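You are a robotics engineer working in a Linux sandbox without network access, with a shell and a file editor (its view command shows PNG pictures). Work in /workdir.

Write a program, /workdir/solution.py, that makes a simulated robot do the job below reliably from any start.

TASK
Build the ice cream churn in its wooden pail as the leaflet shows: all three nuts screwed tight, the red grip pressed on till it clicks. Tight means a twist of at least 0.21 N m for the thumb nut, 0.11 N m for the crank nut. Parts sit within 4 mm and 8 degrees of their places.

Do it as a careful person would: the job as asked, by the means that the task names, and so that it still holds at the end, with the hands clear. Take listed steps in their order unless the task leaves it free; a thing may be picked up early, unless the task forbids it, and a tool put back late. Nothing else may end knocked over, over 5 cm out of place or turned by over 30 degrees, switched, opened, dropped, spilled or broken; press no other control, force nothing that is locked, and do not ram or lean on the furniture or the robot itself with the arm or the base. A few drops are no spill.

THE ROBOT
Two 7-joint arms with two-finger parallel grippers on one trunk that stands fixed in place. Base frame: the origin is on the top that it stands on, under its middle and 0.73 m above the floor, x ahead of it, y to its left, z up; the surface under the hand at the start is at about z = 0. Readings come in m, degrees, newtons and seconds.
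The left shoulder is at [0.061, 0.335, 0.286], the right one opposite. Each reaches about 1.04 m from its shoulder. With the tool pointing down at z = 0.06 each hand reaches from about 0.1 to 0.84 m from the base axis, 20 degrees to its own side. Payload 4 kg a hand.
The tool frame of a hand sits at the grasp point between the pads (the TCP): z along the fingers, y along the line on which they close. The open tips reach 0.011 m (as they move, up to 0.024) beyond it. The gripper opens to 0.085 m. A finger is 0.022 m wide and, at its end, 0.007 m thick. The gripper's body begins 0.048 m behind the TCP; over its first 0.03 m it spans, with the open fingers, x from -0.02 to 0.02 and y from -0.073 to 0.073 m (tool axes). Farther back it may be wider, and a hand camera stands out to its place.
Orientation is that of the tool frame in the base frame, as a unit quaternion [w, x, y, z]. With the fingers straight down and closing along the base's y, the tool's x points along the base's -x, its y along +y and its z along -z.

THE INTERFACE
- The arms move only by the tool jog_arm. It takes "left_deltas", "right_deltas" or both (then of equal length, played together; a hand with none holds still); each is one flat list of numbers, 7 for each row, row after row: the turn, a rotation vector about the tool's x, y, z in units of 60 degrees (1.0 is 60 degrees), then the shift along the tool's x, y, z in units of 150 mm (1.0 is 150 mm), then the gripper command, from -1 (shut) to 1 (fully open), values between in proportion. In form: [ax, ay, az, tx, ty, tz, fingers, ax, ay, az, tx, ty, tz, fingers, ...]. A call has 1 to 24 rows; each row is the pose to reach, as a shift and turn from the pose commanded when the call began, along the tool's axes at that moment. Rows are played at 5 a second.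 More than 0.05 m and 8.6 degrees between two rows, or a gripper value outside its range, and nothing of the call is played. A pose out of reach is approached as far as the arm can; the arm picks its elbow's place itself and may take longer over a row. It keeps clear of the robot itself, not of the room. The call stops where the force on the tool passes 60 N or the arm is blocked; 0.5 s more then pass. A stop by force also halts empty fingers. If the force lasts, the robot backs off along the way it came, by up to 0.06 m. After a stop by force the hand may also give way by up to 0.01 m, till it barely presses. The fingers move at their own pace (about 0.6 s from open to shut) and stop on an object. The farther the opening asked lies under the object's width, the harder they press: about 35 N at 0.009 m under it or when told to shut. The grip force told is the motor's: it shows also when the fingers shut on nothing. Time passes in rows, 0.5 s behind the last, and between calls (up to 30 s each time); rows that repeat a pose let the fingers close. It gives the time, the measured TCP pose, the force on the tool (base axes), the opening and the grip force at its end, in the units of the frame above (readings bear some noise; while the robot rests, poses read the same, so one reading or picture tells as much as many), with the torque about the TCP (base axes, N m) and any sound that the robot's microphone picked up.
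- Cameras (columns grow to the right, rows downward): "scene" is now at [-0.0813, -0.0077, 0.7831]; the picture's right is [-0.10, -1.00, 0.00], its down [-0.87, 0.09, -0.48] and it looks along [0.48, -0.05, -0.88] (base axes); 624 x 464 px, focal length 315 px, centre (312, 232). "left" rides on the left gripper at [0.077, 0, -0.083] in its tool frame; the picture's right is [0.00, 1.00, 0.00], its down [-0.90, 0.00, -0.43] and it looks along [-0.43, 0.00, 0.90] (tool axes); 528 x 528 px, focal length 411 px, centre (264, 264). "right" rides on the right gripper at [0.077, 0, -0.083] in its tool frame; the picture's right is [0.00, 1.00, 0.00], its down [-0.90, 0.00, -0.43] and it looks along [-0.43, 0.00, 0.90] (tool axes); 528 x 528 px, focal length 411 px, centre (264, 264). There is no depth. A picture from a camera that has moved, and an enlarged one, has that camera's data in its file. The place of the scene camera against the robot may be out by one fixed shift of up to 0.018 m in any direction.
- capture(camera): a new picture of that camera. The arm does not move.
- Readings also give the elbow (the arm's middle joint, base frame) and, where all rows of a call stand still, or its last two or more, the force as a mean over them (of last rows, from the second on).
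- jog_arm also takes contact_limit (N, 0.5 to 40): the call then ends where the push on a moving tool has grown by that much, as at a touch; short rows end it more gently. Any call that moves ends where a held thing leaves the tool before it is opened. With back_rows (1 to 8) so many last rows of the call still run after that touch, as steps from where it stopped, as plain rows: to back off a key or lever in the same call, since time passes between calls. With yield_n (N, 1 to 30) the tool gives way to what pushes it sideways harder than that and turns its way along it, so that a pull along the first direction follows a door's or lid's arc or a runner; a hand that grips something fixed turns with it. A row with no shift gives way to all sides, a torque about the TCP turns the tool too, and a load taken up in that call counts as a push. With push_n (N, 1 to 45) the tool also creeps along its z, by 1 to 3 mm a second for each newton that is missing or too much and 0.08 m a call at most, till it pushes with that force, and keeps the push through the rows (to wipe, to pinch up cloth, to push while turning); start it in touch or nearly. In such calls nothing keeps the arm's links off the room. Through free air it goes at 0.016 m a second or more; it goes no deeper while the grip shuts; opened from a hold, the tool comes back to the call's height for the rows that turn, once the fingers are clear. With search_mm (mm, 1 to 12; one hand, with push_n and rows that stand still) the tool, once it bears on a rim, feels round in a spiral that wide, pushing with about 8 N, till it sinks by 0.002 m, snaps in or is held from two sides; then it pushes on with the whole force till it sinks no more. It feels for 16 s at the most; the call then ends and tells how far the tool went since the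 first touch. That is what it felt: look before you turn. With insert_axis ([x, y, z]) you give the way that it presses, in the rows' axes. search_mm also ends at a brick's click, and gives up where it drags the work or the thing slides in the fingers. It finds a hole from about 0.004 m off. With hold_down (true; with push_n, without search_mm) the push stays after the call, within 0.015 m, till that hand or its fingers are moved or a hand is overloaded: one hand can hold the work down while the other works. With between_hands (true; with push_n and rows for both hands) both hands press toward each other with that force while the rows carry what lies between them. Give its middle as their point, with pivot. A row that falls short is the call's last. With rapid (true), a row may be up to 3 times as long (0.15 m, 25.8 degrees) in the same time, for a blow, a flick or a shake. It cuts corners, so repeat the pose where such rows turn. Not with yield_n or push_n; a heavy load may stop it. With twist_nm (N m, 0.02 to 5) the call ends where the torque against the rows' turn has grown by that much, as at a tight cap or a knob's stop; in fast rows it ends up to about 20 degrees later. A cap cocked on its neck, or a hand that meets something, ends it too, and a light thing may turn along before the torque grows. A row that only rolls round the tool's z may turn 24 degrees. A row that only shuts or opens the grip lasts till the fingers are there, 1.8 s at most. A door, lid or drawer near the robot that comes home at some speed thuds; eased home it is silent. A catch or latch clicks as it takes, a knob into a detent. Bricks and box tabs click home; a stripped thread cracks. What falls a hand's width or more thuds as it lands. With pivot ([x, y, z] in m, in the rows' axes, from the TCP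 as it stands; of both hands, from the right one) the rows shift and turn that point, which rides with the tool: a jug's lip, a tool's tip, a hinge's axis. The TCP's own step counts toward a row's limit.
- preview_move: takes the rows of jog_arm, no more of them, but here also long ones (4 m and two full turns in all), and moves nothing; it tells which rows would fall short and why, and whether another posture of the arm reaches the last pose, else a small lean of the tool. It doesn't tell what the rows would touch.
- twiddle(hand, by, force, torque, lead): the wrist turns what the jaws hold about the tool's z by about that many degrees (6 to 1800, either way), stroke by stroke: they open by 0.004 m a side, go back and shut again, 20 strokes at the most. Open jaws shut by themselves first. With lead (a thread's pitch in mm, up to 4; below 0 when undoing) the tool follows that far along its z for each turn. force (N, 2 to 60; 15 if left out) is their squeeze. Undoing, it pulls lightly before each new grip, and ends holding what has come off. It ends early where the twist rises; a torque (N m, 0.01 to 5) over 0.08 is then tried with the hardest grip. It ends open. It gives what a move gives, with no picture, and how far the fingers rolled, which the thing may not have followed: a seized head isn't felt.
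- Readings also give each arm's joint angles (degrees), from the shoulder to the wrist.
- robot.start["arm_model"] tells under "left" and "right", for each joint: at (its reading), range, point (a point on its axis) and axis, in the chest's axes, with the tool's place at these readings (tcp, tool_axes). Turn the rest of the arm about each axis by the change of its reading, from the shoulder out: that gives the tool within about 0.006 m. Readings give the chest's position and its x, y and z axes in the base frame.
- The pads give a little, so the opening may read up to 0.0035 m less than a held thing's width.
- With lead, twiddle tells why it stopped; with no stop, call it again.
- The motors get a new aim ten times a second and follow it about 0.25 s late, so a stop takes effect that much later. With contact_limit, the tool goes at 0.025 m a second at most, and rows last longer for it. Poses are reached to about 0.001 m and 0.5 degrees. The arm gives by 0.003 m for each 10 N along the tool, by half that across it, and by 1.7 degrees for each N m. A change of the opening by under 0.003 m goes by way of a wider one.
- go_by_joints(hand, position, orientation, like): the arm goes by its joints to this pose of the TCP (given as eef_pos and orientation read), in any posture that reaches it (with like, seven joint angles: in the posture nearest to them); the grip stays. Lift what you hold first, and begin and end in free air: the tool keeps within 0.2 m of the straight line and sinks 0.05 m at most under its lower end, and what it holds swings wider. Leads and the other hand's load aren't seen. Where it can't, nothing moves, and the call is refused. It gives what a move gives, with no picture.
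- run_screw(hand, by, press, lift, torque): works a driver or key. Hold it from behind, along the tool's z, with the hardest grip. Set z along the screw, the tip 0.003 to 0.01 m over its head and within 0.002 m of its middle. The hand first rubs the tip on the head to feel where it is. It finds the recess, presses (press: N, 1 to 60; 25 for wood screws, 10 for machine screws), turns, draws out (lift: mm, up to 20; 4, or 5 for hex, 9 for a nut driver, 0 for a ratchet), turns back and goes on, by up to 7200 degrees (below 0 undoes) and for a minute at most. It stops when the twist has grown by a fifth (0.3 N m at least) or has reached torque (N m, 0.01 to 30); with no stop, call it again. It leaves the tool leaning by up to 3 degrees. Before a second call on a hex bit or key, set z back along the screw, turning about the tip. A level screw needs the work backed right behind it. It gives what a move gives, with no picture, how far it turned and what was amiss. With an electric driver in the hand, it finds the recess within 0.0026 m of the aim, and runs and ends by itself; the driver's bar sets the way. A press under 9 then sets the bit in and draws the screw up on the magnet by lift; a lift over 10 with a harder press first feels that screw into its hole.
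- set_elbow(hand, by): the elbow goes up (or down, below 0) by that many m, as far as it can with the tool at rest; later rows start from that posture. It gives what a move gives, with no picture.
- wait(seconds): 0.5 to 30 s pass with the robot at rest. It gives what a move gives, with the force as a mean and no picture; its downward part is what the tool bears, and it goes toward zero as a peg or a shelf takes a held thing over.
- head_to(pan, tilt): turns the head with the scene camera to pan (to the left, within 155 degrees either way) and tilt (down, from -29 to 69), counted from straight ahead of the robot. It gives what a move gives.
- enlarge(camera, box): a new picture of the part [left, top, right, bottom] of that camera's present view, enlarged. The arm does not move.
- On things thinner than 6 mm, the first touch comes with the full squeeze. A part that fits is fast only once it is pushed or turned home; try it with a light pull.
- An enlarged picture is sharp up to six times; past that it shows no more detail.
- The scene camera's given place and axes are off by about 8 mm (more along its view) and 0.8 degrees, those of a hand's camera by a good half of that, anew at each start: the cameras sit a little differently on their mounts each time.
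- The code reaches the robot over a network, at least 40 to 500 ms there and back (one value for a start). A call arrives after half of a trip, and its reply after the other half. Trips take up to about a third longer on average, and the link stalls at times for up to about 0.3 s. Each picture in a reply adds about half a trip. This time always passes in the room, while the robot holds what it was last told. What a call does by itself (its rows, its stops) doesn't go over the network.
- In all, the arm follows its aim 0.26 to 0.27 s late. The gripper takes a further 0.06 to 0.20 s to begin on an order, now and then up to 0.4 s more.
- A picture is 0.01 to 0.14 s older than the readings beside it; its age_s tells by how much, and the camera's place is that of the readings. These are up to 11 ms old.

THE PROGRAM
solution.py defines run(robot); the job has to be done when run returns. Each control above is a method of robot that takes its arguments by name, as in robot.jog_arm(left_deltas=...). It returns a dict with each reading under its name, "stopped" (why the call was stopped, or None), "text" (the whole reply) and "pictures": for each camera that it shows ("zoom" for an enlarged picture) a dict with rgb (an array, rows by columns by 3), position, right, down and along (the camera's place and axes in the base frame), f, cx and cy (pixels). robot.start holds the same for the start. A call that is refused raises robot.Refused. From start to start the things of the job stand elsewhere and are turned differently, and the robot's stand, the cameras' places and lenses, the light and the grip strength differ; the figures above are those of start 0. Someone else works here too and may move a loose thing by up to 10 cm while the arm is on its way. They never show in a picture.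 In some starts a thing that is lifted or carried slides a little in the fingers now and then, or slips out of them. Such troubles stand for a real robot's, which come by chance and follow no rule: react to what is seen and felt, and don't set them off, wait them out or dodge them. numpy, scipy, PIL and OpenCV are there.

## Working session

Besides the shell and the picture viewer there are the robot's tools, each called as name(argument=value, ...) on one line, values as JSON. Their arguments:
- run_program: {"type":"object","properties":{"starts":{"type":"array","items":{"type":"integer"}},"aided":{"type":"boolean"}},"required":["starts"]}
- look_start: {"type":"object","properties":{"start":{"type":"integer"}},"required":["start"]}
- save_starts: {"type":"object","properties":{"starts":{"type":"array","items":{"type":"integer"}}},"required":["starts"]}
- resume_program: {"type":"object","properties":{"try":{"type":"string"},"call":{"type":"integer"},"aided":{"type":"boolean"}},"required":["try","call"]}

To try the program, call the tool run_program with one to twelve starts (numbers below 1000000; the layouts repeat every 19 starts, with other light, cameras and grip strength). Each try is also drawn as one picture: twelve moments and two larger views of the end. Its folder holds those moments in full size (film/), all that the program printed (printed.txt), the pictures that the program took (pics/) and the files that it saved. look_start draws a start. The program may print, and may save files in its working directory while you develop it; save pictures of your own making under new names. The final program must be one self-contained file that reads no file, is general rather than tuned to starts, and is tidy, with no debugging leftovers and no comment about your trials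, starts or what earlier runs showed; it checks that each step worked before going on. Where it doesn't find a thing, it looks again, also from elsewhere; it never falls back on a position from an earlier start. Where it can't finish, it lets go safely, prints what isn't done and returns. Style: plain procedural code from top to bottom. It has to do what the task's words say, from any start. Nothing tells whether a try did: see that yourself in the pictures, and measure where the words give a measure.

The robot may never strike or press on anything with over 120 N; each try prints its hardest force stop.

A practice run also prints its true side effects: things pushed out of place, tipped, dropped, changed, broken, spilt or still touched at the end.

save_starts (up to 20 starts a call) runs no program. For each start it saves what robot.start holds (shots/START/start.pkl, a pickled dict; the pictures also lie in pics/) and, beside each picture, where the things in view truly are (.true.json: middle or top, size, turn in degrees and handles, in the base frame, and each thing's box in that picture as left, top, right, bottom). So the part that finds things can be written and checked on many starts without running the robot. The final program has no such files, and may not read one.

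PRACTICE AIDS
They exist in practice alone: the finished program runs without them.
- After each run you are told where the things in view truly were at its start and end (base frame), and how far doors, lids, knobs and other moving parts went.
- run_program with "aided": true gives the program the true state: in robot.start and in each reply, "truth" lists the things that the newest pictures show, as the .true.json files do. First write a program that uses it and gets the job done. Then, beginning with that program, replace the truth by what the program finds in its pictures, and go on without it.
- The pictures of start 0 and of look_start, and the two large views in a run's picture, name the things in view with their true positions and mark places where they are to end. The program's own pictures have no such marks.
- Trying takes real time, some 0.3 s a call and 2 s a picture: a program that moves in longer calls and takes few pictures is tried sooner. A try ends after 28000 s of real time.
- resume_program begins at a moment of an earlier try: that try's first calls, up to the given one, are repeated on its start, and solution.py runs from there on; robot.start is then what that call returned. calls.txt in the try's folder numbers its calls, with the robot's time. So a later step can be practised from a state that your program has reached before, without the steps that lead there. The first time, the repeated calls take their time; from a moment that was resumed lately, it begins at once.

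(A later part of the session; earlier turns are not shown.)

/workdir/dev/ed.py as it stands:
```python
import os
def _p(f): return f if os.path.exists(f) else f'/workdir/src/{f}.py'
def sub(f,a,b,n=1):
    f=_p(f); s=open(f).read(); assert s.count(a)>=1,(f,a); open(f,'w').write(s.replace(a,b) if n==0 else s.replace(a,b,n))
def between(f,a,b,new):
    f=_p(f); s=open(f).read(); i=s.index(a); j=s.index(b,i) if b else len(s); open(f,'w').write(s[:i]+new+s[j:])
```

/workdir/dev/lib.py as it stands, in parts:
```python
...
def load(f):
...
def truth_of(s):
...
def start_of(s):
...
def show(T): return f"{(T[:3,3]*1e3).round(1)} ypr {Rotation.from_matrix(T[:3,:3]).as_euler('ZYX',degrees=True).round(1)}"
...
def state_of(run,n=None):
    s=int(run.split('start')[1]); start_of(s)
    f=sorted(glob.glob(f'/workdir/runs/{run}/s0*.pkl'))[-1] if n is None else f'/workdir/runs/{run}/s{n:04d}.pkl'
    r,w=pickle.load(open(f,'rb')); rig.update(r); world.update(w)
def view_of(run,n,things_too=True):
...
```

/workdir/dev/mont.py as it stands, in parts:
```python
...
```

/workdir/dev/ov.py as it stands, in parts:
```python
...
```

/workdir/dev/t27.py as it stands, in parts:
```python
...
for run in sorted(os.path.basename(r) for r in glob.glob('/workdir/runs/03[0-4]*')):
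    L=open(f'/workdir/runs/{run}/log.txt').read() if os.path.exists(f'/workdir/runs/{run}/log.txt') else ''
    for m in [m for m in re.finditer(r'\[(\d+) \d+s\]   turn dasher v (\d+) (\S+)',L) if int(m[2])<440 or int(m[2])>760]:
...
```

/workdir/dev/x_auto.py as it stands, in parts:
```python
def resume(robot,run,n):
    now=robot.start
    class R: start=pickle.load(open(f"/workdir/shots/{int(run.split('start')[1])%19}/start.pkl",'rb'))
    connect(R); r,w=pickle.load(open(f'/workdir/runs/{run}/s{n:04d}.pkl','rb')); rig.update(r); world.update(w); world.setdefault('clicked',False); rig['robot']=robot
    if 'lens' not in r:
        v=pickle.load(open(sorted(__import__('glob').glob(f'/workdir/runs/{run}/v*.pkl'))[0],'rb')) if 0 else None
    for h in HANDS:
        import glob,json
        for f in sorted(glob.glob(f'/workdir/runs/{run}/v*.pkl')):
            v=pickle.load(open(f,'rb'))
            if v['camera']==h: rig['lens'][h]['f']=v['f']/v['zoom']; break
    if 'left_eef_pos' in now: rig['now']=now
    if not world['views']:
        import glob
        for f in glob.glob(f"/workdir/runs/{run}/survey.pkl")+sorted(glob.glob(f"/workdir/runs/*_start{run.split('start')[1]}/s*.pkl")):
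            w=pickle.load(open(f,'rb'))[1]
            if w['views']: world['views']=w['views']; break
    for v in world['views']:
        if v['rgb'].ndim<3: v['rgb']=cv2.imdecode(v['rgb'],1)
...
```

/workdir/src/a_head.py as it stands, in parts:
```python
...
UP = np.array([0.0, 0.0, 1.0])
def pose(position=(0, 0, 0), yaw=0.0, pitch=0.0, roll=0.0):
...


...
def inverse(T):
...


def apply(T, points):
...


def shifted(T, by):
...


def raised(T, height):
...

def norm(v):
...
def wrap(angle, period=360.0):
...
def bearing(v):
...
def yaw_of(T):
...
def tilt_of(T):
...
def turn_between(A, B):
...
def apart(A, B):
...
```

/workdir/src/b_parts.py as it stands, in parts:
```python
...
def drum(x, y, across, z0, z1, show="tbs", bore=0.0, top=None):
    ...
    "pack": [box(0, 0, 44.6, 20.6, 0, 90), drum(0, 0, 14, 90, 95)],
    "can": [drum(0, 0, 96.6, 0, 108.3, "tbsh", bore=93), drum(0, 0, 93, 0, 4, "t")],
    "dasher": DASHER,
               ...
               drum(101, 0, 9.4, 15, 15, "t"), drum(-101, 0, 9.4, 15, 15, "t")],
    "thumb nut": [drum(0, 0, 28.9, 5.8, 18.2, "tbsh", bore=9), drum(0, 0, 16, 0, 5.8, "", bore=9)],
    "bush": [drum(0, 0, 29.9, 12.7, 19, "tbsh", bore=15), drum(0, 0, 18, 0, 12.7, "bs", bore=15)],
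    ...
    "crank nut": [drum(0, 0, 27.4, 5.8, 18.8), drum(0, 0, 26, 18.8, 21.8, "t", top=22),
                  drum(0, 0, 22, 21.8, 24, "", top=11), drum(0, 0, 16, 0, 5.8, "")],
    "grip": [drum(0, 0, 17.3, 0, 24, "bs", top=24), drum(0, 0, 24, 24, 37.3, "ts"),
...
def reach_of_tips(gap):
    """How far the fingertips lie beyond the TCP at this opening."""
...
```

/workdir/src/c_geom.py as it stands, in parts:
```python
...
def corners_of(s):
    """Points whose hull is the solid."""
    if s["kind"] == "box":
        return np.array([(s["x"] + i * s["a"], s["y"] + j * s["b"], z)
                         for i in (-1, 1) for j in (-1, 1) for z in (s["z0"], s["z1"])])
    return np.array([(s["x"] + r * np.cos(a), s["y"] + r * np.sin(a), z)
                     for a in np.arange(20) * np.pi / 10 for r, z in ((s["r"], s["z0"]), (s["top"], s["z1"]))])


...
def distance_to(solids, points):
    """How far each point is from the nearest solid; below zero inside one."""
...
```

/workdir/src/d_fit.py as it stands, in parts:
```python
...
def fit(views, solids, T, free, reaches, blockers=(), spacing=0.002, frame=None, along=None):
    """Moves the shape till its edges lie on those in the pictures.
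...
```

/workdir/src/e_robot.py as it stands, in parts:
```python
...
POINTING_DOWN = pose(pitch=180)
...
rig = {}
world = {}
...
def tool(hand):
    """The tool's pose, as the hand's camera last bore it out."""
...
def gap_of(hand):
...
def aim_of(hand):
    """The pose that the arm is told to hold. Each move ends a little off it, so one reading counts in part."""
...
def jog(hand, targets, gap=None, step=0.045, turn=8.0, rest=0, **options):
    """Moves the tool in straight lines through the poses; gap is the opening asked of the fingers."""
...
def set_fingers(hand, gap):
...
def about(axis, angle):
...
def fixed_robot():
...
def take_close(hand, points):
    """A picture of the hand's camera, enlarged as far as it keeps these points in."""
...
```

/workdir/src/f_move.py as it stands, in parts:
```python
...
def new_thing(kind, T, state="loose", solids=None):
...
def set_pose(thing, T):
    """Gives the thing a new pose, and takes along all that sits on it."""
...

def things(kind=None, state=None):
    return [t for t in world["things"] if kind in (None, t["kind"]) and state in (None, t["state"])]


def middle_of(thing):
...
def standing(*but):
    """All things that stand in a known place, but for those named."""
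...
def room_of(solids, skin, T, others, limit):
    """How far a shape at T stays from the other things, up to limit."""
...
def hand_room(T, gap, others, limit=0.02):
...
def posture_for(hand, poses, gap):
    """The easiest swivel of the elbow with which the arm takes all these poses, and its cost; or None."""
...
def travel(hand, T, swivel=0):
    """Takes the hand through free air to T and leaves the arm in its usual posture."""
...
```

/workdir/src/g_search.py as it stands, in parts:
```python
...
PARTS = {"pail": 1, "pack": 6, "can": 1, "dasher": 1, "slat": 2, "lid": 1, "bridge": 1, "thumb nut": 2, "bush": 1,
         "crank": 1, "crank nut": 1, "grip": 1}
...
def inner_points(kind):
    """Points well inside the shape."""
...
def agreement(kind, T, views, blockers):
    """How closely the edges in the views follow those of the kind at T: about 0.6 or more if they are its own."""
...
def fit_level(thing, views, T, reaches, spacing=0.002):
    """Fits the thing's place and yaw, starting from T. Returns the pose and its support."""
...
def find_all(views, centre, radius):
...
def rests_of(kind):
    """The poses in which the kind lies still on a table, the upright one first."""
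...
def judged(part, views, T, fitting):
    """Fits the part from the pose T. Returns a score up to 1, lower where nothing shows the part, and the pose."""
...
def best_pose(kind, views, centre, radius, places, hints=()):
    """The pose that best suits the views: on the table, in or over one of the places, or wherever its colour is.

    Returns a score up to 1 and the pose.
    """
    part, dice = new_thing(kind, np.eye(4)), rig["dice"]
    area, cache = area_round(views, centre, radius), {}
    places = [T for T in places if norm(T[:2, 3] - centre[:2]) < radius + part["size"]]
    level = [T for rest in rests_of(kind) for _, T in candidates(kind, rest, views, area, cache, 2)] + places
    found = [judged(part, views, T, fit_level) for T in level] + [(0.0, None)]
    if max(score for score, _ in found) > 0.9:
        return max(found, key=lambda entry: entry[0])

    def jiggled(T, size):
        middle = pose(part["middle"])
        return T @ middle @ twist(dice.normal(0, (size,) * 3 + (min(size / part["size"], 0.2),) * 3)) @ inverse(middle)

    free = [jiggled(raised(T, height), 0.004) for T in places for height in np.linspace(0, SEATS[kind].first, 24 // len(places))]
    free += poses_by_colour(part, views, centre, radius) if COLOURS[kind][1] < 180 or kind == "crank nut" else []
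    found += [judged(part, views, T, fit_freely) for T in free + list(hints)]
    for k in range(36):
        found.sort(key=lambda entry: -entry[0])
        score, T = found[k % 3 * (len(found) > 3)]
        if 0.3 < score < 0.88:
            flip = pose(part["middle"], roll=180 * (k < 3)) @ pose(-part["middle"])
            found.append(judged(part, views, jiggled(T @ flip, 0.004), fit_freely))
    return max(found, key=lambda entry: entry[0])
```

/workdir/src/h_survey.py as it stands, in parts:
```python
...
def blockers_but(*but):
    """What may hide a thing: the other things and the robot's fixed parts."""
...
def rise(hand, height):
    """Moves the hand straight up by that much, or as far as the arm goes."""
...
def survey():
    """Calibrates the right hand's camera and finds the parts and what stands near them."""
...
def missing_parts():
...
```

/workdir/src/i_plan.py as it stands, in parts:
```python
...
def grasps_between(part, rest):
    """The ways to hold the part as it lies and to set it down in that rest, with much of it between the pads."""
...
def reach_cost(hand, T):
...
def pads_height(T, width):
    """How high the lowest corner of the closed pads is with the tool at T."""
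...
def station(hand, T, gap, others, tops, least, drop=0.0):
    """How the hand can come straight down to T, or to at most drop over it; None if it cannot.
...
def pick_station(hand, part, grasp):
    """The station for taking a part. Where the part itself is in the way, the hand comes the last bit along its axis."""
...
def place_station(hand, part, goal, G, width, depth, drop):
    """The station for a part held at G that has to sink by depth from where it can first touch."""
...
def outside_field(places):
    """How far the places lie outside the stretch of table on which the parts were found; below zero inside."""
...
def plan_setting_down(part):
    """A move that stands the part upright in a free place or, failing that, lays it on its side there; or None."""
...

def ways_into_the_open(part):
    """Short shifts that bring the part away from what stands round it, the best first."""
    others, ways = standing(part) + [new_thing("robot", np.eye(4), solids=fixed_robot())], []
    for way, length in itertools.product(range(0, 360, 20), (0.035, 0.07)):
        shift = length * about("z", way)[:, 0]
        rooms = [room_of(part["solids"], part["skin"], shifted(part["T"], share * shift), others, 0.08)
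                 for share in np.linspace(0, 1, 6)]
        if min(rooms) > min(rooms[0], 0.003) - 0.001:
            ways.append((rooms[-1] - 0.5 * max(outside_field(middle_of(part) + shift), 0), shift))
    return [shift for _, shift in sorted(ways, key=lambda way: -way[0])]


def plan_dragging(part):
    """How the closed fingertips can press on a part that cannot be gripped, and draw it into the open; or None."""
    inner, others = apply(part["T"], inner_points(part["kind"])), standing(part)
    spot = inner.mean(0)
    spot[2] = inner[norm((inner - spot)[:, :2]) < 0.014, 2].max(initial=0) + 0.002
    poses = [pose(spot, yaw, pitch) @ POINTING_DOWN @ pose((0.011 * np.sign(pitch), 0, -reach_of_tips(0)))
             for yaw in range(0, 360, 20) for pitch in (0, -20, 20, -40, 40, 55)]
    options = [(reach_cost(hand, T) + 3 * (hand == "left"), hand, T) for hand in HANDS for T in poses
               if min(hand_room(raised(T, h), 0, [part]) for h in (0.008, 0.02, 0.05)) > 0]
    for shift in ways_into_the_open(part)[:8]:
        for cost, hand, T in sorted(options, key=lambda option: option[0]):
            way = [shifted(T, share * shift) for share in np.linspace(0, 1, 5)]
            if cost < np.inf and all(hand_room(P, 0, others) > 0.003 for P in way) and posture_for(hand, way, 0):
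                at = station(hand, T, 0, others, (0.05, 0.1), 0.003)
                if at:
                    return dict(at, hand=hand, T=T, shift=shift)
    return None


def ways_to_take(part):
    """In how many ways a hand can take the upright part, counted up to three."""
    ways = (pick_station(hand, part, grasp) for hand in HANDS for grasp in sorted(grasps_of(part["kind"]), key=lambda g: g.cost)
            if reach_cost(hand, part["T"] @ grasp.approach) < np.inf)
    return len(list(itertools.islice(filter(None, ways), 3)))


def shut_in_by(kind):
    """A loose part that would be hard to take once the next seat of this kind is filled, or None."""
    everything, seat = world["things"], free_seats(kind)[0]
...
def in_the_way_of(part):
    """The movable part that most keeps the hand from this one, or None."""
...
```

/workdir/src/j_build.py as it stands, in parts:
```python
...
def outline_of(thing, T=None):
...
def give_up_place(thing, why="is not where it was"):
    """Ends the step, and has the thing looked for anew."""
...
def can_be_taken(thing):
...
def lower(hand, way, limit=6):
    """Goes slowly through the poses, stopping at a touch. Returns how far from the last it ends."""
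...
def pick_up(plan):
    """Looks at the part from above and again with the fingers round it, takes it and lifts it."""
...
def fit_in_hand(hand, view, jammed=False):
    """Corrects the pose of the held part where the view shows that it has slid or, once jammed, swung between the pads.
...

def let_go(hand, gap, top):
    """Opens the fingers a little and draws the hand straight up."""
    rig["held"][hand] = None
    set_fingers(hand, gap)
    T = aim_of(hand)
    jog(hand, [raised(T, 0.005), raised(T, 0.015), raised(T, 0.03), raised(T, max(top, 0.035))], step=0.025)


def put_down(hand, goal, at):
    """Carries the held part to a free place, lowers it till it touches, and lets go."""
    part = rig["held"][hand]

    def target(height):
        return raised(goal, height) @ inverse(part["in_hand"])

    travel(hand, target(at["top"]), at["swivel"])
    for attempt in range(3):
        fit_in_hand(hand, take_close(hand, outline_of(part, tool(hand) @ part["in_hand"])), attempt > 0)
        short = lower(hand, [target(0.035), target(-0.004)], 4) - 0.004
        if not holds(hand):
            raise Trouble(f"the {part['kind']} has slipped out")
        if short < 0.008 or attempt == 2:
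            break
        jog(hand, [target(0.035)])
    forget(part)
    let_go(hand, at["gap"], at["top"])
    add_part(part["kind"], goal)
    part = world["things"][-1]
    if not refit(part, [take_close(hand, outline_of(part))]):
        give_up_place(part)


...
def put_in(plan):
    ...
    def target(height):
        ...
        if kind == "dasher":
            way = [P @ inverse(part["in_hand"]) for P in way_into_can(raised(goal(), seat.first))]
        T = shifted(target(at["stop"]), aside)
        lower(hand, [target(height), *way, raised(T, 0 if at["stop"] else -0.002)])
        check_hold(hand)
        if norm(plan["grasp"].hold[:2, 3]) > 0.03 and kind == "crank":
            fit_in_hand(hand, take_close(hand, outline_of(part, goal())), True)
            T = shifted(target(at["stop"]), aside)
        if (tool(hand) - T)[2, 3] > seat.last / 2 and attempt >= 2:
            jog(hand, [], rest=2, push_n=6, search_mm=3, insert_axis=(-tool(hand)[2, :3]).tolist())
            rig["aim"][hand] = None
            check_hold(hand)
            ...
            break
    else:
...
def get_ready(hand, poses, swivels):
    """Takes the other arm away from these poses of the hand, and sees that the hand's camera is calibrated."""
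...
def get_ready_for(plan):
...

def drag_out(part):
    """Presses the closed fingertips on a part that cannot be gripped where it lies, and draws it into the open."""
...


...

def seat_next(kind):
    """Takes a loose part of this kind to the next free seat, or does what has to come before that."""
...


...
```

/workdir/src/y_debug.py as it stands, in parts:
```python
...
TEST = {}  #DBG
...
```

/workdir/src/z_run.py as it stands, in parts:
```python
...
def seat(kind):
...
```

View /workdir/view/a.png

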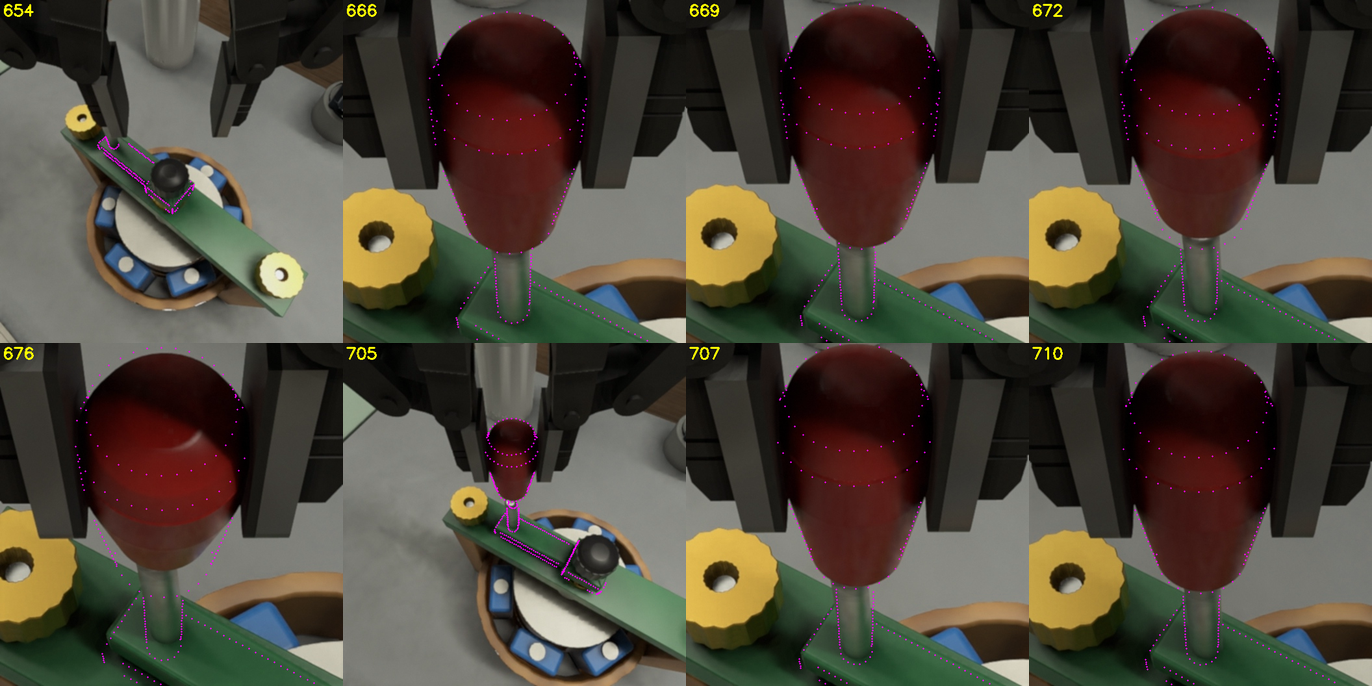

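```bash
cd /workdir; cat > dev/t41.py <<'EOF'
exec(open('/workdir/dev/lib.py').read())
import re
def say(*a): pass
for f in sorted(glob.glob('/workdir/runs/03[69]*/log.txt')):
    run=f.split('/')[-2]; L=open(f).read().split('\n'); idx=[i for i,l in enumerate(L) if 'PLAN grip' in l]
    if not idx: continue
    L=L[idx[-1]:]; ns=[int(m[1]) for l in L for m in [re.search(r'in hand v (\d+)',l)] if m]
    sh=[float(l.split()[-1]) for l in L if '  short' in l]; se=[int(m[1]) for l in L for m in [re.search(r'seated v (\d+)',l)] if m]
    start_of(int(run.split('start')[1])); v=view_of(run,ns[1]); cr=things('crank')[0]; T=cr['T']; B=inverse(v['tool'])[:3,:3]
    pin=lambda T: apply(T,(0.062,0,0))
    A,s=fit_level(cr,[v],T,(0.002,0.001,0.0005))
    P,s2=fit([v],cr['solids'][3:],T,(0.002,0.002,0,0,0,0),(0.002,0.001,0.0005),blockers_but(cr),0.0007)
    ang=wrap(bearing(v['tool'][:3,1])-yaw_of(T),180)
    print(run[-2:],sh,'closing vs crank',round(ang),'whole',(B@(pin(A)-pin(T))*1e3)[:2].round(1),round(s,2),'pin',(B@(pin(P)-pin(T))*1e3)[:2].round(1),round(s2,2),'radial',round((pin(P)-pin(T))@T[:3,0]*1e3,1), 'refit' if any('refit crank' in l for l in L[:14]) else '')
EOF
python3 dev/t41.py
```

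```text
78 [-1.2] closing vs crank 76 whole [ 0.3 -0.4] 0.81 pin [ 0.7 -0.5] 0.88 radial 0.8 refit
79 [-0.9] closing vs crank 60 whole [0.2 0.1] 0.95 pin [0.2 0.2] 0.96 radial -0.1 refit
88 [30.1, 29.1, -3.1] closing vs crank 30 whole [-0.5  0.3] 0.86 pin [ 0.4 -0.2] 0.75 radial 0.4 refit
91 [32.3, 31.0, -2.9] closing vs crank 1 whole [-0.9 -0.3] 0.81 pin [ 0.  -0.3] 0.8 radial -0.3 refit
92 [10.1, 31.5, -3.0] closing vs crank 31 whole [ 0.6 -0.2] 0.73 pin [1.2 0. ] 0.75 radial -0.6 refit
93 [-0.3] closing vs crank -45 whole [-0.7 -0.4] 0.88 pin [-1.1 -0.3] 0.98 radial -1.0 refit
94 [-0.3] closing vs crank 30 whole [-0.1  0.1] 0.8 pin [-0.5  0.2] 0.86 radial 0.4 refit
77 [31.5, 30.8, -0.2] closing vs crank 31 whole [-1.  -0.2] 0.79 pin [-1.4  0.7] 0.72 radial 1.3 
80 [18.7, 28.1, -4.2] closing vs crank -45 whole [-0.4  0.5] 0.91 pin [-1.1  0.6] 0.85 radial -0.3 refit
82 [30.7, 28.7, -2.9] closing vs crank -15 whole [0.3 0.5] 0.86 pin [0.2 0.5] 0.89 radial 0.6 refit
84 [31.0, 31.3, -0.7] closing vs crank -30 whole [-0.2  0.5] 0.92 pin [-0.7  0.7] 0.9 radial 0.2 refit
99 [28.5, 29.6, -4.0] closing vs crank -45 whole [-1.  -0.4] 0.85 pin [-1.4 -0.2] 0.84 radial -1.2 refit
```

```bash
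cd /workdir; cp -r src src_bak5; cat > /tmp/e.py <<'EOF'
exec(open('/workdir/dev/ed.py').read())
sub('b_parts','''"can": [drum(0, 0, 96.6, 0, 108.3, "tbsh", bore=93), drum(0, 0, 93, 0, 4, "t")],''',
 '''"can": [drum(0, 0, 96.6, 4, 108.3, "tbshl", bore=93), drum(0, 0, 96.6, 0, 4, "b")],''')
sub('b_parts','''drum(0, 0, 22, 21.8, 24, "", top=11), drum(0, 0, 16, 0, 5.8, "")],''','''drum(0, 0, 22, 21.8, 24, "", top=11), drum(0, 0, 16, 0, 5.8, "bl", bore=6)],''')
sub('j_build','''if (tool(hand) - T)[2, 3] > seat.last / 2 and attempt >= 2:''','''if (tool(hand) - T)[2, 3] > seat.last / 2 and (attempt >= 2 or kind == "grip"):''')
sub('g_search','''    found = [judged(part, views, T, fit_level) for T in level] + [(0.0, None)]
    if max(score for score, _ in found) > 0.9:
''','''    found = [judged(part, views, T, fit_level) for T in level] + [(0.0, None)]
    score, T = max(found, key=lambda entry: entry[0])
    if score > 0.3:
        found.append(judged(part, views, spun(part, T, 180), fit_level))
    if max(score for score, _ in found) > 0.9:
''')
sub('f_move','''def things(kind=None''','''def spun(thing, T, yaw):
    """The pose T of the thing, turned about the upright through its middle."""
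    middle = apply(T, thing["middle"])
    return pose(middle, yaw) @ shifted(T, -middle)


def things(kind=None''')
EOF
python3 /tmp/e.py; cat > dev/t42.py <<'EOF'
"close best_pose on saved views: run:n:kind ..."
exec(open('/workdir/dev/lib.py').read())
import re
for a in sys.argv[1:]:
    run,n,kind=a.split(':'); n=int(n); kind=kind.replace('_',' ')
    st=[int(f[-8:-4]) for f in sorted(glob.glob(f'/workdir/runs/{run}/s0*.pkl'))]; state_of(run,next((s for s in st if s>=n),st[-1]))
    ns=[int(f[-8:-4]) for f in sorted(glob.glob(f'/workdir/runs/{run}/v*.pkl'))]; ns=[m for m in ns if m>=n][:3]
    vs=[view_of(run,m) for m in ns]
    l=[l for l in open(f'/workdir/runs/{run}/log.txt') if f'close {kind} v {n} ' in l][0]
    x=[float(s) for s in re.findall(r'-?\d+\.?\d*',l.split(f'v {n} ')[1])]; T0=pose(np.array(x[1:4])/1e3,*x[4:7])
    TEST['props']=[]; t0=time.time(); c=apply(T0,new_thing(kind,T0)['middle'])
    s,T=best_pose(kind,vs,c,0.04,[],[T0])
    riv=[p for p in TEST['props'] if len(p)==6]; axis=lambda sh: pose((0,0,0),*[float(q) for q in re.findall(r'-?\d+\.?\d*',sh.split('ypr')[1])])[:3,2]
    other_=max([p[0] for p in riv if axis(p[2])@T[:3,2]<0],default=0)
    print(a,'was',x[0],T0[:3,2].round(2),'now',round(s,2),T[:3,2].round(2),(apply(T,new_thing(kind,T)['middle'])*1e3).round(),'rival',other_,round(time.time()-t0,1),flush=True)
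EOF
python3 dev/t42.py 039_start83:{177,201,233,259,285}:can 039_start85:{163,198,218,238,310}:can 039_start77:{32,512}:crank_nut
```

```text
039_start83:177:can was 0.83 [-1.    0.08 -0.  ] now 0.85 [ 1.   -0.08 -0.  ] [ 255. -202.   50.] rival 0.63 5.7
039_start83:201:can was 0.77 [-0.97  0.24  0.05] now 0.77 [-0.97  0.24  0.04] [ 272. -210.   52.] rival 0.71 5.8
039_start83:233:can was 0.87 [ 0.97 -0.26  0.  ] now 0.89 [ 0.97 -0.25  0.  ] [ 272. -217.   49.] rival 0.72 2.3
039_start83:259:can was 0.89 [ 0.96 -0.27 -0.  ] now 0.88 [ 0.96 -0.27 -0.  ] [ 280. -220.   49.] rival 0.68 5.3
039_start83:285:can was 0.87 [ 0.97 -0.25  0.01] now 0.85 [ 0.97 -0.25  0.  ] [ 289. -218.   50.] rival 0.59 5.6
039_start85:163:can was 0.8 [ 0.72 -0.69 -0.02] now 0.86 [ 0.72 -0.69 -0.01] [ 440. -116.   49.] rival 0.67 6.6
039_start85:198:can was 0.83 [ 0.72 -0.69  0.  ] now 0.82 [ 0.72 -0.69 -0.  ] [ 444. -119.   49.] rival 0.65 6.2
039_start85:218:can was 0.85 [ 0.71 -0.71  0.  ] now 0.76 [-0.71  0.71  0.05] [ 454. -130.   51.] rival 0.72 6.4
039_start85:238:can was 0.81 [ 0.69 -0.72  0.01] now 0.79 [ 0.69 -0.72  0.01] [ 460. -138.   49.] rival 0.61 6.3
039_start85:310:can was 0.89 [ 0.64 -0.77  0.02] now 0.89 [ 0.64 -0.77  0.02] [ 469. -148.   48.] rival 0.77 2.5
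039_start77:32:crank_nut was 0.91 [ 0. -0. -1.] now 0.88 [0. 0. 1.] [ 407. -452.   12.] rival 0.68 6.0
039_start77:512:crank_nut was 0.79 [1.   0.01 0.01] now 0.75 [ 1.   -0.01  0.03] [ 320. -384.   14.] rival 0.66 6.2
```

```bash
cd /workdir; cat > /tmp/e.py <<'EOF'
exec(open('/workdir/dev/ed.py').read())
sub('c_geom','for a in np.arange(20) * np.pi / 10 for r, z','for a in np.arange(40) * np.pi / 20 for r, z')
sub('g_search','roll=180 * (k < 3))','roll=180 * (k % 4 == 0))')
EOF
python3 /tmp/e.py; python3 dev/t42.py 039_start83:{177,201,233,259,285}:can 039_start85:{163,198,218,238,310}:can 039_start77:{32,512}:crank_nut 039_start84:{267,295,330}:thumb_nut 039_start99:298:thumb_nut; python3 - <<'EOF'
exec(open('/workdir/dev/lib.py').read())
for k in PARTS: print(k,[round(tilt_of(r)) for r in rests_of(k)])
EOF
```

```text
039_start83:177:can was 0.83 [-1.    0.08 -0.  ] now 0.85 [ 1.   -0.08 -0.  ] [ 255. -202.   50.] rival 0.69 6.0
039_start83:201:can was 0.77 [-0.97  0.24  0.05] now 0.84 [ 0.97 -0.23  0.01] [ 271. -211.   48.] rival 0.76 6.5
039_start83:233:can was 0.87 [ 0.97 -0.26  0.  ] now 0.9 [ 0.97 -0.25  0.  ] [ 272. -218.   49.] rival 0.77 2.6
039_start83:259:can was 0.89 [ 0.96 -0.27 -0.  ] now 0.88 [ 0.96 -0.27  0.  ] [ 280. -220.   49.] rival 0.7 5.3
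039_start83:285:can was 0.87 [ 0.97 -0.25  0.01] now 0.85 [ 0.97 -0.25  0.01] [ 289. -218.   50.] rival 0.73 6.2
039_start85:163:can was 0.8 [ 0.72 -0.69 -0.02] now 0.84 [ 0.72 -0.69 -0.01] [ 440. -116.   49.] rival 0.75 6.6
039_start85:198:can was 0.83 [ 0.72 -0.69  0.  ] now 0.82 [ 0.72 -0.7  -0.  ] [ 444. -119.   49.] rival 0.7 6.6
039_start85:218:can was 0.85 [ 0.71 -0.71  0.  ] now 0.85 [ 0.72 -0.7   0.  ] [ 452. -130.   48.] rival 0.76 6.5
039_start85:238:can was 0.81 [ 0.69 -0.72  0.01] now 0.79 [ 0.69 -0.72  0.  ] [ 460. -138.   49.] rival 0.69 6.0
039_start85:310:can was 0.89 [ 0.64 -0.77  0.02] now 0.9 [ 0.64 -0.77  0.02] [ 469. -148.   48.] rival 0.77 2.8
039_start77:32:crank_nut was 0.91 [ 0. -0. -1.] now 0.88 [0. 0. 1.] [ 407. -452.   12.] rival 0.68 6.8
039_start77:512:crank_nut was 0.79 [1.   0.01 0.01] now 0.75 [ 1.   -0.01  0.01] [ 320. -384.   14.] rival 0.66 6.3
039_start84:267:thumb_nut was 0.88 [-0. -0. -1.] now 0.87 [ 0. -0. -1.] [ 555. -150.    9.] rival 0.73 6.0
039_start84:295:thumb_nut was 0.86 [-0.49 -0.87  0.02] now 0.87 [ 0.51  0.86 -0.01] [ 264. -181.   15.] rival 0.86 6.9
039_start84:330:thumb_nut was 0.96 [0. 0. 1.] now 0.96 [0. 0. 1.] [ 268. -163.    9.] rival 0.67 1.0
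039_start99:298:thumb_nut was 0.84 [ 0.04  0.04 -1.  ] now 0.84 [ 0.06  0.03 -1.  ] [-44. 118.  11.] rival 0.81 5.8
pail [0, 90, 90, 90, 90, 90, 90, 90, 135, 90, 180]
pack [0, 90, 90, 162]
can [0, 90, 180]
dasher [0, 103, 103, 103, 90, 180]
slat [0, 90, 90, 180]
lid [0, 180, 90]
bridge [0, 180, 90, 90]
thumb nut [0, 180, 42, 90]
bush [0, 180, 65, 90]
crank [0, 90, 90, 157, 90, 102, 90]
crank nut [0, 180, 90, 46]
grip [0, 82, 180]
```

```bash
cd /workdir; cat > /tmp/e.py <<'EOF'
exec(open('/workdir/dev/ed.py').read())
sub('b_parts','''"tbsh", bore=9), drum(0, 0, 16, 0, 5.8, "", bore=9)]''','''"tbsh", bore=9), drum(0, 0, 16, 0, 5.8, "bl", bore=9)]''')
EOF
python3 /tmp/e.py; python3 dev/t42.py 039_start84:{267,295,330}:thumb_nut 039_start99:298:thumb_nut; rm -f view/a.png; python3 dev/ov.py 039_start84 3 0.65 267 269 271 295 297 299
cat > dev/t34.py <<'EOF'
"find_all on saved surveys, compared with truth"
exec(open('/workdir/dev/lib.py').read())
def say(*a): pass
for run in sys.argv[1:]:
    start_of(int(run.split('start')[1])); f=(glob.glob(f'/workdir/runs/{run}/survey.pkl')+sorted(glob.glob(f'/workdir/runs/{run}/s0*.pkl')))[0]
    r,w=pickle.load(open(f,'rb')); rig.update(r); world.update(w); vs=world['views']; was=missing_parts()
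    for v in vs: v['rgb']=cv2.imdecode(v['rgb'],1) if v['rgb'].ndim<3 else v['rgb']
    c=things('pail')[0]['T'][:3,3]; world['things']=things('pail'); TEST['props']=[]; t0=time.time()
    find_all(vs,c,0.56); tr=truth_of(int(run.split('start')[1]))
    false=[(t['kind'],t['T'][:2,3].round(3)) for t in world['things'] if t['kind'] in PARTS and any(t['kind']==k for k,T in tr) and not any(t['kind']==k and apart(t['T'],T)<0.012 for k,T in tr)]
    print(run,'was',was,'missing',missing_parts(),'false?',false,{k:len(things(k)) for k in ('holder','rack','mould')},round(time.time()-t0),flush=True)
EOF
(python3 dev/t34.py 039_start{77,80,82,83,84,85} > /tmp/o1 2>&1 &  python3 dev/t34.py 036_start{78,79,88,91,92,93} > /tmp/o2 2>&1; wait); cat /tmp/o1 /tmp/o2
```

```text
039_start84:267:thumb_nut was 0.88 [-0. -0. -1.] now 0.89 [-0.  0. -1.] [ 555. -150.    9.] rival 0.75 3.8
039_start84:295:thumb_nut was 0.86 [-0.49 -0.87  0.02] now 0.85 [-0.48 -0.88  0.01] [ 267. -176.   15.] rival 0.76 7.1
039_start84:330:thumb_nut was 0.96 [0. 0. 1.] now 0.95 [0. 0. 1.] [ 268. -163.    9.] rival 0.52 1.0
039_start99:298:thumb_nut was 0.84 [ 0.04  0.04 -1.  ] now 0.85 [ 0. -0. -1.] [-45. 118.   9.] rival 0.81 6.1
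039_start77 was ['crank nut'] missing ['crank nut'] false? [('thumb nut', array([0.468, 0.297]))] {'holder': 1, 'rack': 1, 'mould': 3} 18
039_start80 was [] missing [] false? [] {'holder': 1, 'rack': 1, 'mould': 4} 14
039_start82 was [] missing [] false? [('thumb nut', array([ 0.091, -0.186]))] {'holder': 1, 'rack': 1, 'mould': 3} 14
039_start83 was [] missing [] false? [] {'holder': 1, 'rack': 1, 'mould': 4} 13
039_start84 was [] missing [] false? [('pack', array([ 0.156, -0.477]))] {'holder': 1, 'rack': 1, 'mould': 2} 12
039_start85 was [] missing [] false? [('thumb nut', array([0.322, 0.167]))] {'holder': 1, 'rack': 1, 'mould': 4} 12
036_start78 was [] missing ['pack', 'can', 'dasher', 'slat', 'lid', 'bridge', 'thumb nut', 'bush', 'crank', 'crank nut', 'grip'] false? [] {'holder': 0, 'rack': 0, 'mould': 0} 0
036_start79 was [] missing ['pack', 'can', 'dasher', 'slat', 'lid', 'bridge', 'thumb nut', 'bush', 'crank', 'crank nut', 'grip'] false? [] {'holder': 0, 'rack': 0, 'mould': 0} 0
036_start88 was [] missing ['pack', 'can', 'dasher', 'slat', 'lid', 'bridge', 'thumb nut', 'bush', 'crank', 'crank nut', 'grip'] false? [] {'holder': 0, 'rack': 0, 'mould': 0} 0
036_start91 was [] missing ['pack', 'can', 'dasher', 'slat', 'lid', 'bridge', 'thumb nut', 'bush', 'crank', 'crank nut', 'grip'] false? [] {'holder': 0, 'rack': 0, 'mould': 0} 0
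036_start92 was [] missing ['pack', 'can', 'dasher', 'slat', 'lid', 'bridge', 'thumb nut', 'bush', 'crank', 'crank nut', 'grip'] false? [] {'holder': 0, 'rack': 0, 'mould': 0} 0
036_start93 was [] missing ['pack', 'can', 'dasher', 'slat', 'lid', 'bridge', 'thumb nut', 'bush', 'crank', 'crank nut', 'grip'] false? [] {'holder': 0, 'rack': 0, 'mould': 0} 0
```

View /workdir/view/a.png

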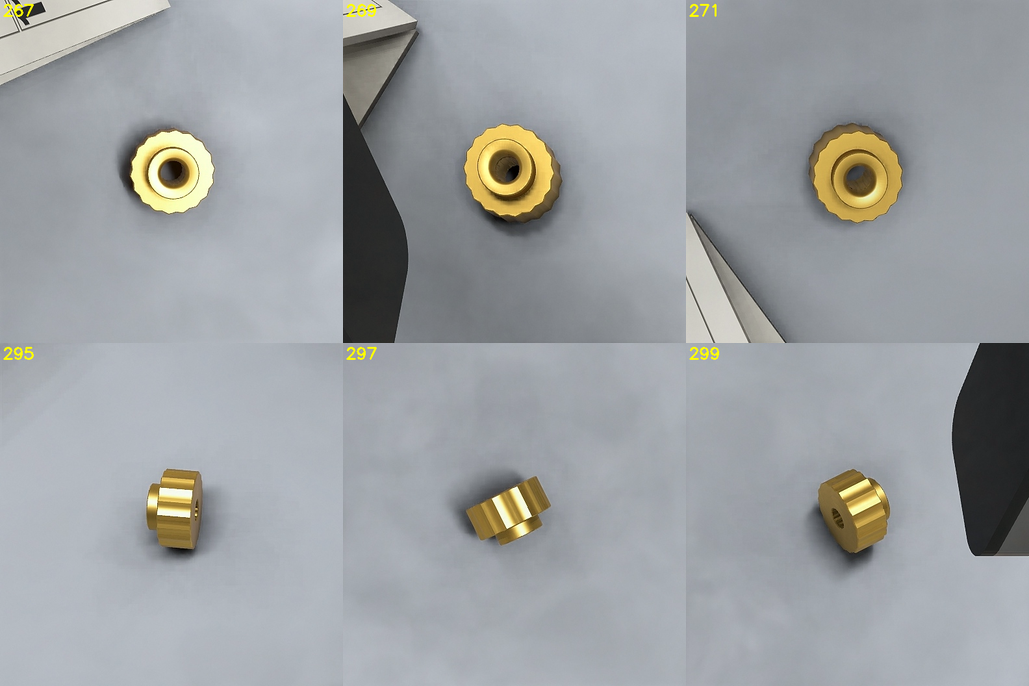

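```bash
cd /workdir; cat > /tmp/e.py <<'EOF'
exec(open('/workdir/dev/ed.py').read())
sub('b_parts','''drum(0, 0, 16, 0, 5.8, "bl", bore=9)]''','''drum(0, 0, 16, 0, 5.8, "bsl", bore=9)]''')
sub('b_parts','''drum(0, 0, 16, 0, 5.8, "bl", bore=6)]''','''drum(0, 0, 16, 0, 5.8, "bsl", bore=6)]''')
between('i_plan','def ways_into_the_open','def ways_to_take','''def ways_into_the_open(part):
    """Short slides, as lists of poses, away from what stands round the part; first those after which it can be gripped."""
    here, others, ways = part["T"], standing(part) + [new_thing("robot", np.eye(4), solids=fixed_robot())], []
    turns = range(-90, 91, 30) if lies_rolled(part) else (0,)
    for direction, length, turn in itertools.product(range(0, 360, 20), (0.035, 0.07), turns):
        shift = length * about("z", direction)[:, 0]
        way = [shifted(spun(part, here, share * turn), share * shift) for share in np.linspace(0, 1, 7)]
        rooms = [room_of(part["solids"], part["skin"], T, others, 0.08) for T in way]
        if min(rooms) > min(rooms[0], 0.003) - 0.001:
            ways.append((rooms[-1] - 0.5 * max(outside_field(middle_of(part) + shift), 0) - abs(turn) / 9000, way))
    grasps = sorted(grasps_between(part, np.eye(4)), key=lambda grasp: -tilt_of(here @ grasp.hold))[:8]

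    def stuck(way):
        part["T"] = way[-1]
        found = any(reach_cost(hand, way[-1] @ grasp.hold) < np.inf and pick_station(hand, part, grasp)
                    for hand in HANDS for grasp in grasps)
        part["T"] = here
        return not found

    return sorted([way for _, way in sorted(ways, key=lambda entry: -entry[0])[:60]], key=stuck)


def lies_rolled(part):
    return part["kind"] == "can" and 60 < tilt_of(part["T"]) < 120


def plan_dragging(part):
    """How the fingertips can press on a part that cannot be gripped, and draw it into the open; or None.

    They come closed, but straddle a can that lies on its side, so that it cannot roll away and can be turned.
    """
    inner, others = apply(part["T"], inner_points(part["kind"])), standing(part)
    gap, spot, turns = 0, inner.mean(0), itertools.product(range(0, 360, 20), (0, -20, 20, -40, 40, 55))
    spot[2] = inner[norm((inner - spot)[:, :2]) < 0.014, 2].max(initial=0) + 0.002
    if lies_rolled(part):
        gap, spot = 0.08, middle_of(part) + 0.027 * UP
        turns = itertools.product(bearing(part["T"][:3, 2]) + np.array([0, 180]), (0, -15, 15))
    poses = [pose(spot, yaw, pitch) @ POINTING_DOWN @ pose((0.011 * np.sign(pitch), 0, -reach_of_tips(gap)))
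             for yaw, pitch in turns]
    options = [(reach_cost(hand, T) + 3 * (hand == "left"), hand, T) for hand in HANDS for T in poses
               if min(hand_room(raised(T, h), gap, [part]) for h in (0.008, 0.02, 0.05)) > 0]
    for slide in ways_into_the_open(part)[:20]:
        for cost, hand, T in sorted(options, key=lambda option: option[0]):
            way = [P @ inverse(part["T"]) @ T for P in slide]
            if cost < np.inf and all(hand_room(P, gap, others) > 0.003 for P in way) and posture_for(hand, way, gap):
                at = station(hand, T, gap, others, (0.05, 0.1), 0.003)
                if at:
                    return dict(at, hand=hand, way=way)
    return None


def way_down(hand, part, goal):
    """The goal, turned to where the hand can most easily set down what it holds, and its station; or None."""
    G, options = inverse(part["in_hand"]), []
    for yaw in range(0, 360, 30):
        T = spun(part, goal, yaw)
        if yaw == 0 or room_of(part["solids"], part["skin"], T, standing(part), 0.02) > 0.01:
            cost = reach_cost(hand, T @ G) if pads_height(T @ G, part["width"]) > 0 else np.inf
            at = cost < np.inf and place_station(hand, part, T, G, part["width"], 0.02, 0)
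            options += [(cost + at["cost"], T, at)] if at else []
    return min(options, key=lambda option: option[0])[1:] if options else None


''')
between('j_build','def drag_out','def seat_next','''def drag_out(part, plan):
    """Presses the fingertips on a part that cannot be gripped where it lies, and draws it into the open."""
    hand, way, top = plan["hand"], plan["way"], plan["top"]
    T = way[0]
    say("DRAG", part["kind"], hand, show(T @ POINTING_DOWN), show(way[-1] @ POINTING_DOWN), top)  #DBG
    get_ready(hand, [T, raised(T, top), way[-1]], [plan["swivel"]] * 3)
    set_fingers(hand, plan["gap"])
    travel(hand, raised(T, top), plan["swivel"])
    if lower(hand, [raised(T, top), raised(T, 0.015)]) < 0.003 and lower(hand, [raised(T, 0.015), raised(T, -0.005)], 3) < 0.012:
        height = (aim_of(hand) - T)[2, 3]
        jog(hand, [raised(P, height) for P in way[1:]], step=0.004, turn=4, push_n=4 + 3 * lies_rolled(part),
            insert_axis=(-T[2, :3]).tolist())
        set_pose(part, way[-1] @ inverse(T) @ part["T"])
    rise(hand, top)
    give_up_place(part, "had to be dragged")


def move_aside(part, depth=0):
    """Stands the part in a free place, or takes a step toward that, or moves what keeps the hand from it."""
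    plan = plan_setting_down(part)
    if plan:
        get_ready_for(plan)
        pick_up(plan)
        return put_down(plan["hand"], plan["goal"], plan["place"])
    blocker = in_the_way_of(part) if depth < 2 else None
    plan = None if blocker else plan_dragging(part)
    if plan:
        return drag_out(part, plan)
    near = [t for t in standing(part) if can_be_taken(t) and room_of(t["solids"], t["skin"], t["T"], [part], 0.05) < 0.04]
    if not blocker and (depth == 2 or not near):
        give_up_place(part, "cannot be reached")
    move_aside(blocker or near[rig["dice"].integers(len(near))], depth + 1)


''')
sub('j_build','''def let_go(hand, gap, top):''','''def has_swung(hand):
    """Looks whether the held part has swung far between the pads under its own weight, and corrects its pose."""
    part, view = rig["held"][hand], take(hand)
    pads = np.mgrid[-0.01:0.011:0.002, -1:1.1:0.25, -0.008:0.023:0.002].reshape(3, -1).T * (1, part["width"] / 2, 1)
    depth = distance_to(part["solids"], apply(inverse(part["in_hand"]), pads))
    frame, fits = view["tool"] @ pose(pads[depth < max(depth.min(), 0) + 0.001].mean(0)), []
    for swing in sorted(range(-90, 91, 10), key=abs):
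        T = frame @ pose(pitch=swing) @ inverse(frame) @ view["tool"] @ part["in_hand"]
        T, support = fit([view], part["solids"], T, (0.002, 0.0001, 0.002, 0, 0.08, 0), (0.006, 0.003, 0.0015), (), 0.002, frame)
        fits.append((support / 2 + agreement(part["kind"], T, [view], ()) / 2, T))
    merit, T = max(fits, key=lambda entry: entry[0])
    say("  swing v", view["n"], round(fits[0][0], 2), round(merit, 2), round(turn_between(T, part["T"])))  #DBG
    if merit < max(fits[0][0] + 0.15, 0.55):
        T = fits[0][1] if fits[0][0] > 0.55 else part["T"]
    if turn_between(T, part["T"]) < 6:
        return False
    say("  SWUNG", round(turn_between(T, part["T"])))  #DBG
    part["T"], part["in_hand"] = T, inverse(view["tool"]) @ T
    return True


def let_go(hand, gap, top):''')
sub('j_build','''    travel(hand, target(at["top"]), at["swivel"])
    for attempt in range(3):
        fit_in_hand(hand, take_close(hand, outline_of(part, tool(hand) @ part["in_hand"])), attempt > 0)
''','''    for look in range(3):
        if has_swung(hand):
            goal, at = way_down(hand, part, goal) or (goal, at)
        elif look:
            break
        travel(hand, target(at["top"]), at["swivel"])
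    for attempt in range(3):
        fit_in_hand(hand, take_close(hand, outline_of(part, tool(hand) @ part["in_hand"])), attempt > 0)
''')
EOF
python3 /tmp/e.py; cat > dev/t43.py <<'EOF'
exec(open('/workdir/dev/lib.py').read())
for a in sys.argv[1:]:
    run,n=a.split(':'); n=int(n); start_of(int(run.split('start')[1])); v=view_of(run,n)
    part=things(state='held')[0]; part['in_hand']=inverse(v['tool'])@part['T']; hand=v['camera']; part['width']=gap_of(hand); rig['held'][hand]=part
    def take(h): return v
    t0=time.time(); print(a,part['kind'],has_swung(hand),show(part['T']),round(time.time()-t0,1))
EOF
grep -h "in hand" runs/039_start84/log.txt | awk '{print $6}' | tr '\n' ' '; echo; grep -h "in hand" runs/039_start99/log.txt | awk '{print $6}' | tr '\n' ' '
```

```text
39 41 56 58 71 73 87 89 102 104 118 120 148 150 163 165 179 181 208 210 223 225 240 242 280 343 345 362 364 493 495 543 545 560 562 682 684 687 690 
45 47 60 62 78 80 94 96 112 114 129 131 147 149 152 165 167 181 183 221 223 238 240 255 257 271 273 313 332 348 350 488 490 513 515 517 531 533 653 655 658 661 
```

```bash
cd /workdir; python3 dev/t43.py 039_start85:323 039_start84:{39,118,148,163,179,208,223,240,280,343,493,543,560,682} 039_start99:{313,332} 039_start77:{676,682} | paste - - | cut -c1-150; cat > dev/t40.py <<'EOF'
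exec(open('/workdir/dev/lib.py').read())
for run,n in (('039_start83',243),('039_start85',167)):
    state_of(run,n); part=things('can')[0]; t0=time.time()
    print(show(part['T']), bearing(part['T'][:3,2]))
    p=plan_dragging(part); print(time.time()-t0)
    if p:
        print(p['hand'],show(p['way'][0]@POINTING_DOWN),show(p['way'][-1]@POINTING_DOWN),p['top'],p['swivel'])
        part['T']=p['way'][-1]@inverse(p['way'][0])@part['T']; q=plan_setting_down(part); print(q and (q['cost'],q['hand']))
EOF
python3 dev/t40.py
```

```text
  swing v 323 0.37 0.64 42	  SWUNG 42
039_start85:323 can True [ 550.  -368.   225.9] ypr [-149.9   42.3   -0. ] 0.2	  swing v 39 0.87 0.87 0
039_start84:39 pack False [ 276.  -408.1  198.5] ypr [89.1  0.  -0.3] 0.2	  swing v 118 0.88 0.88 1
039_start84:118 pack False [ 405.5 -410.3  198.1] ypr [88.5  0.1 -0.1] 0.2	  swing v 148 0.65 0.65 0
039_start84:148 can False [ 341.5 -408.5  205.4] ypr [-45.8  -0.2   0.3] 0.2	  swing v 163 0.8 0.8 0
039_start84:163 dasher False [ 340.2 -408.3  198.8] ypr [-15.8   0.    0. ] 0.4	  swing v 179 0.84 0.93 39
039_start84:179 slat False [ 371.2 -416.8  221.9] ypr [-16.1  -0.1  -0.2] 0.2	  swing v 208 0.91 0.93 38
039_start84:208 slat False [ 371.4 -416.9  222. ] ypr [-15.5   0.1  -0.1] 0.2	  swing v 223 0.89 0.89 0
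039_start84:223 lid False [ 341.1 -407.6  222.4] ypr [29.6 -0.1  0.1] 0.2	  swing v 240 0.94 0.95 0
039_start84:240 bridge False [ 340.5 -409.   222. ] ypr [89.3 -0.   0. ] 0.2	  swing v 280 0.72 0.72 0
039_start84:280 thumb nut False [ 270.  -168.9  212.6] ypr [149.9 -75.  -89.9] 0.2	  swing v 343 0.77 0.77 0
039_start84:343 thumb nut False [ 342.4 -308.8  222.5] ypr [-45.8  -0.   -0. ] 0.2	  swing v 493 0.92 0.92 0
039_start84:493 bush False [ 340.7 -408.5  221.8] ypr [-30.4  -0.    0.1] 0.2	  swing v 543 0.86 0.86 0
039_start84:543 crank False [ 340.9 -408.   221.7] ypr [-15.9  -0.1   0. ] 0.2	  swing v 560 0.67 0.67 0
039_start84:560 crank nut False [ 340.2 -407.7  243.4] ypr [28.9  0.2  0. ] 0.2	  swing v 682 0.81 0.81 1
039_start84:682 grip False [ 339.3 -470.4  238.2] ypr [29.3 -0.2 -0.1] 0.2	  swing v 313 0.75 0.76 5
039_start99:313 thumb nut False [ 354.1 -212.   236.7] ypr [-59.8 -74.9  89.6] 0.2	  swing v 332 0.74 0.74 4
039_start99:332 thumb nut False [119.2 158.  143.3] ypr [-0.2 -0.   0.1] 0.2	  swing v 676 0.81 0.82 10
  SWUNG 10	039_start77:676 grip True [ 329.4 -163.7  228.6] ypr [29.2  9.7  0.2] 0.2
  swing v 682 0.83 0.83 6	  SWUNG 6
039_start77:682 grip True [ 468.  -340.5   81.4] ypr [0.3 6.5 0.1] 0.2	
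[ 219.5 -203.8   48.4] ypr [165.2 -89.9  -0. ] -14.82832026345795
10.73727560043335
[400.1 -78.7  50.9] ypr [ -43.6  -88.6 -180. ] -43.61705343071357
7.068366527557373
```

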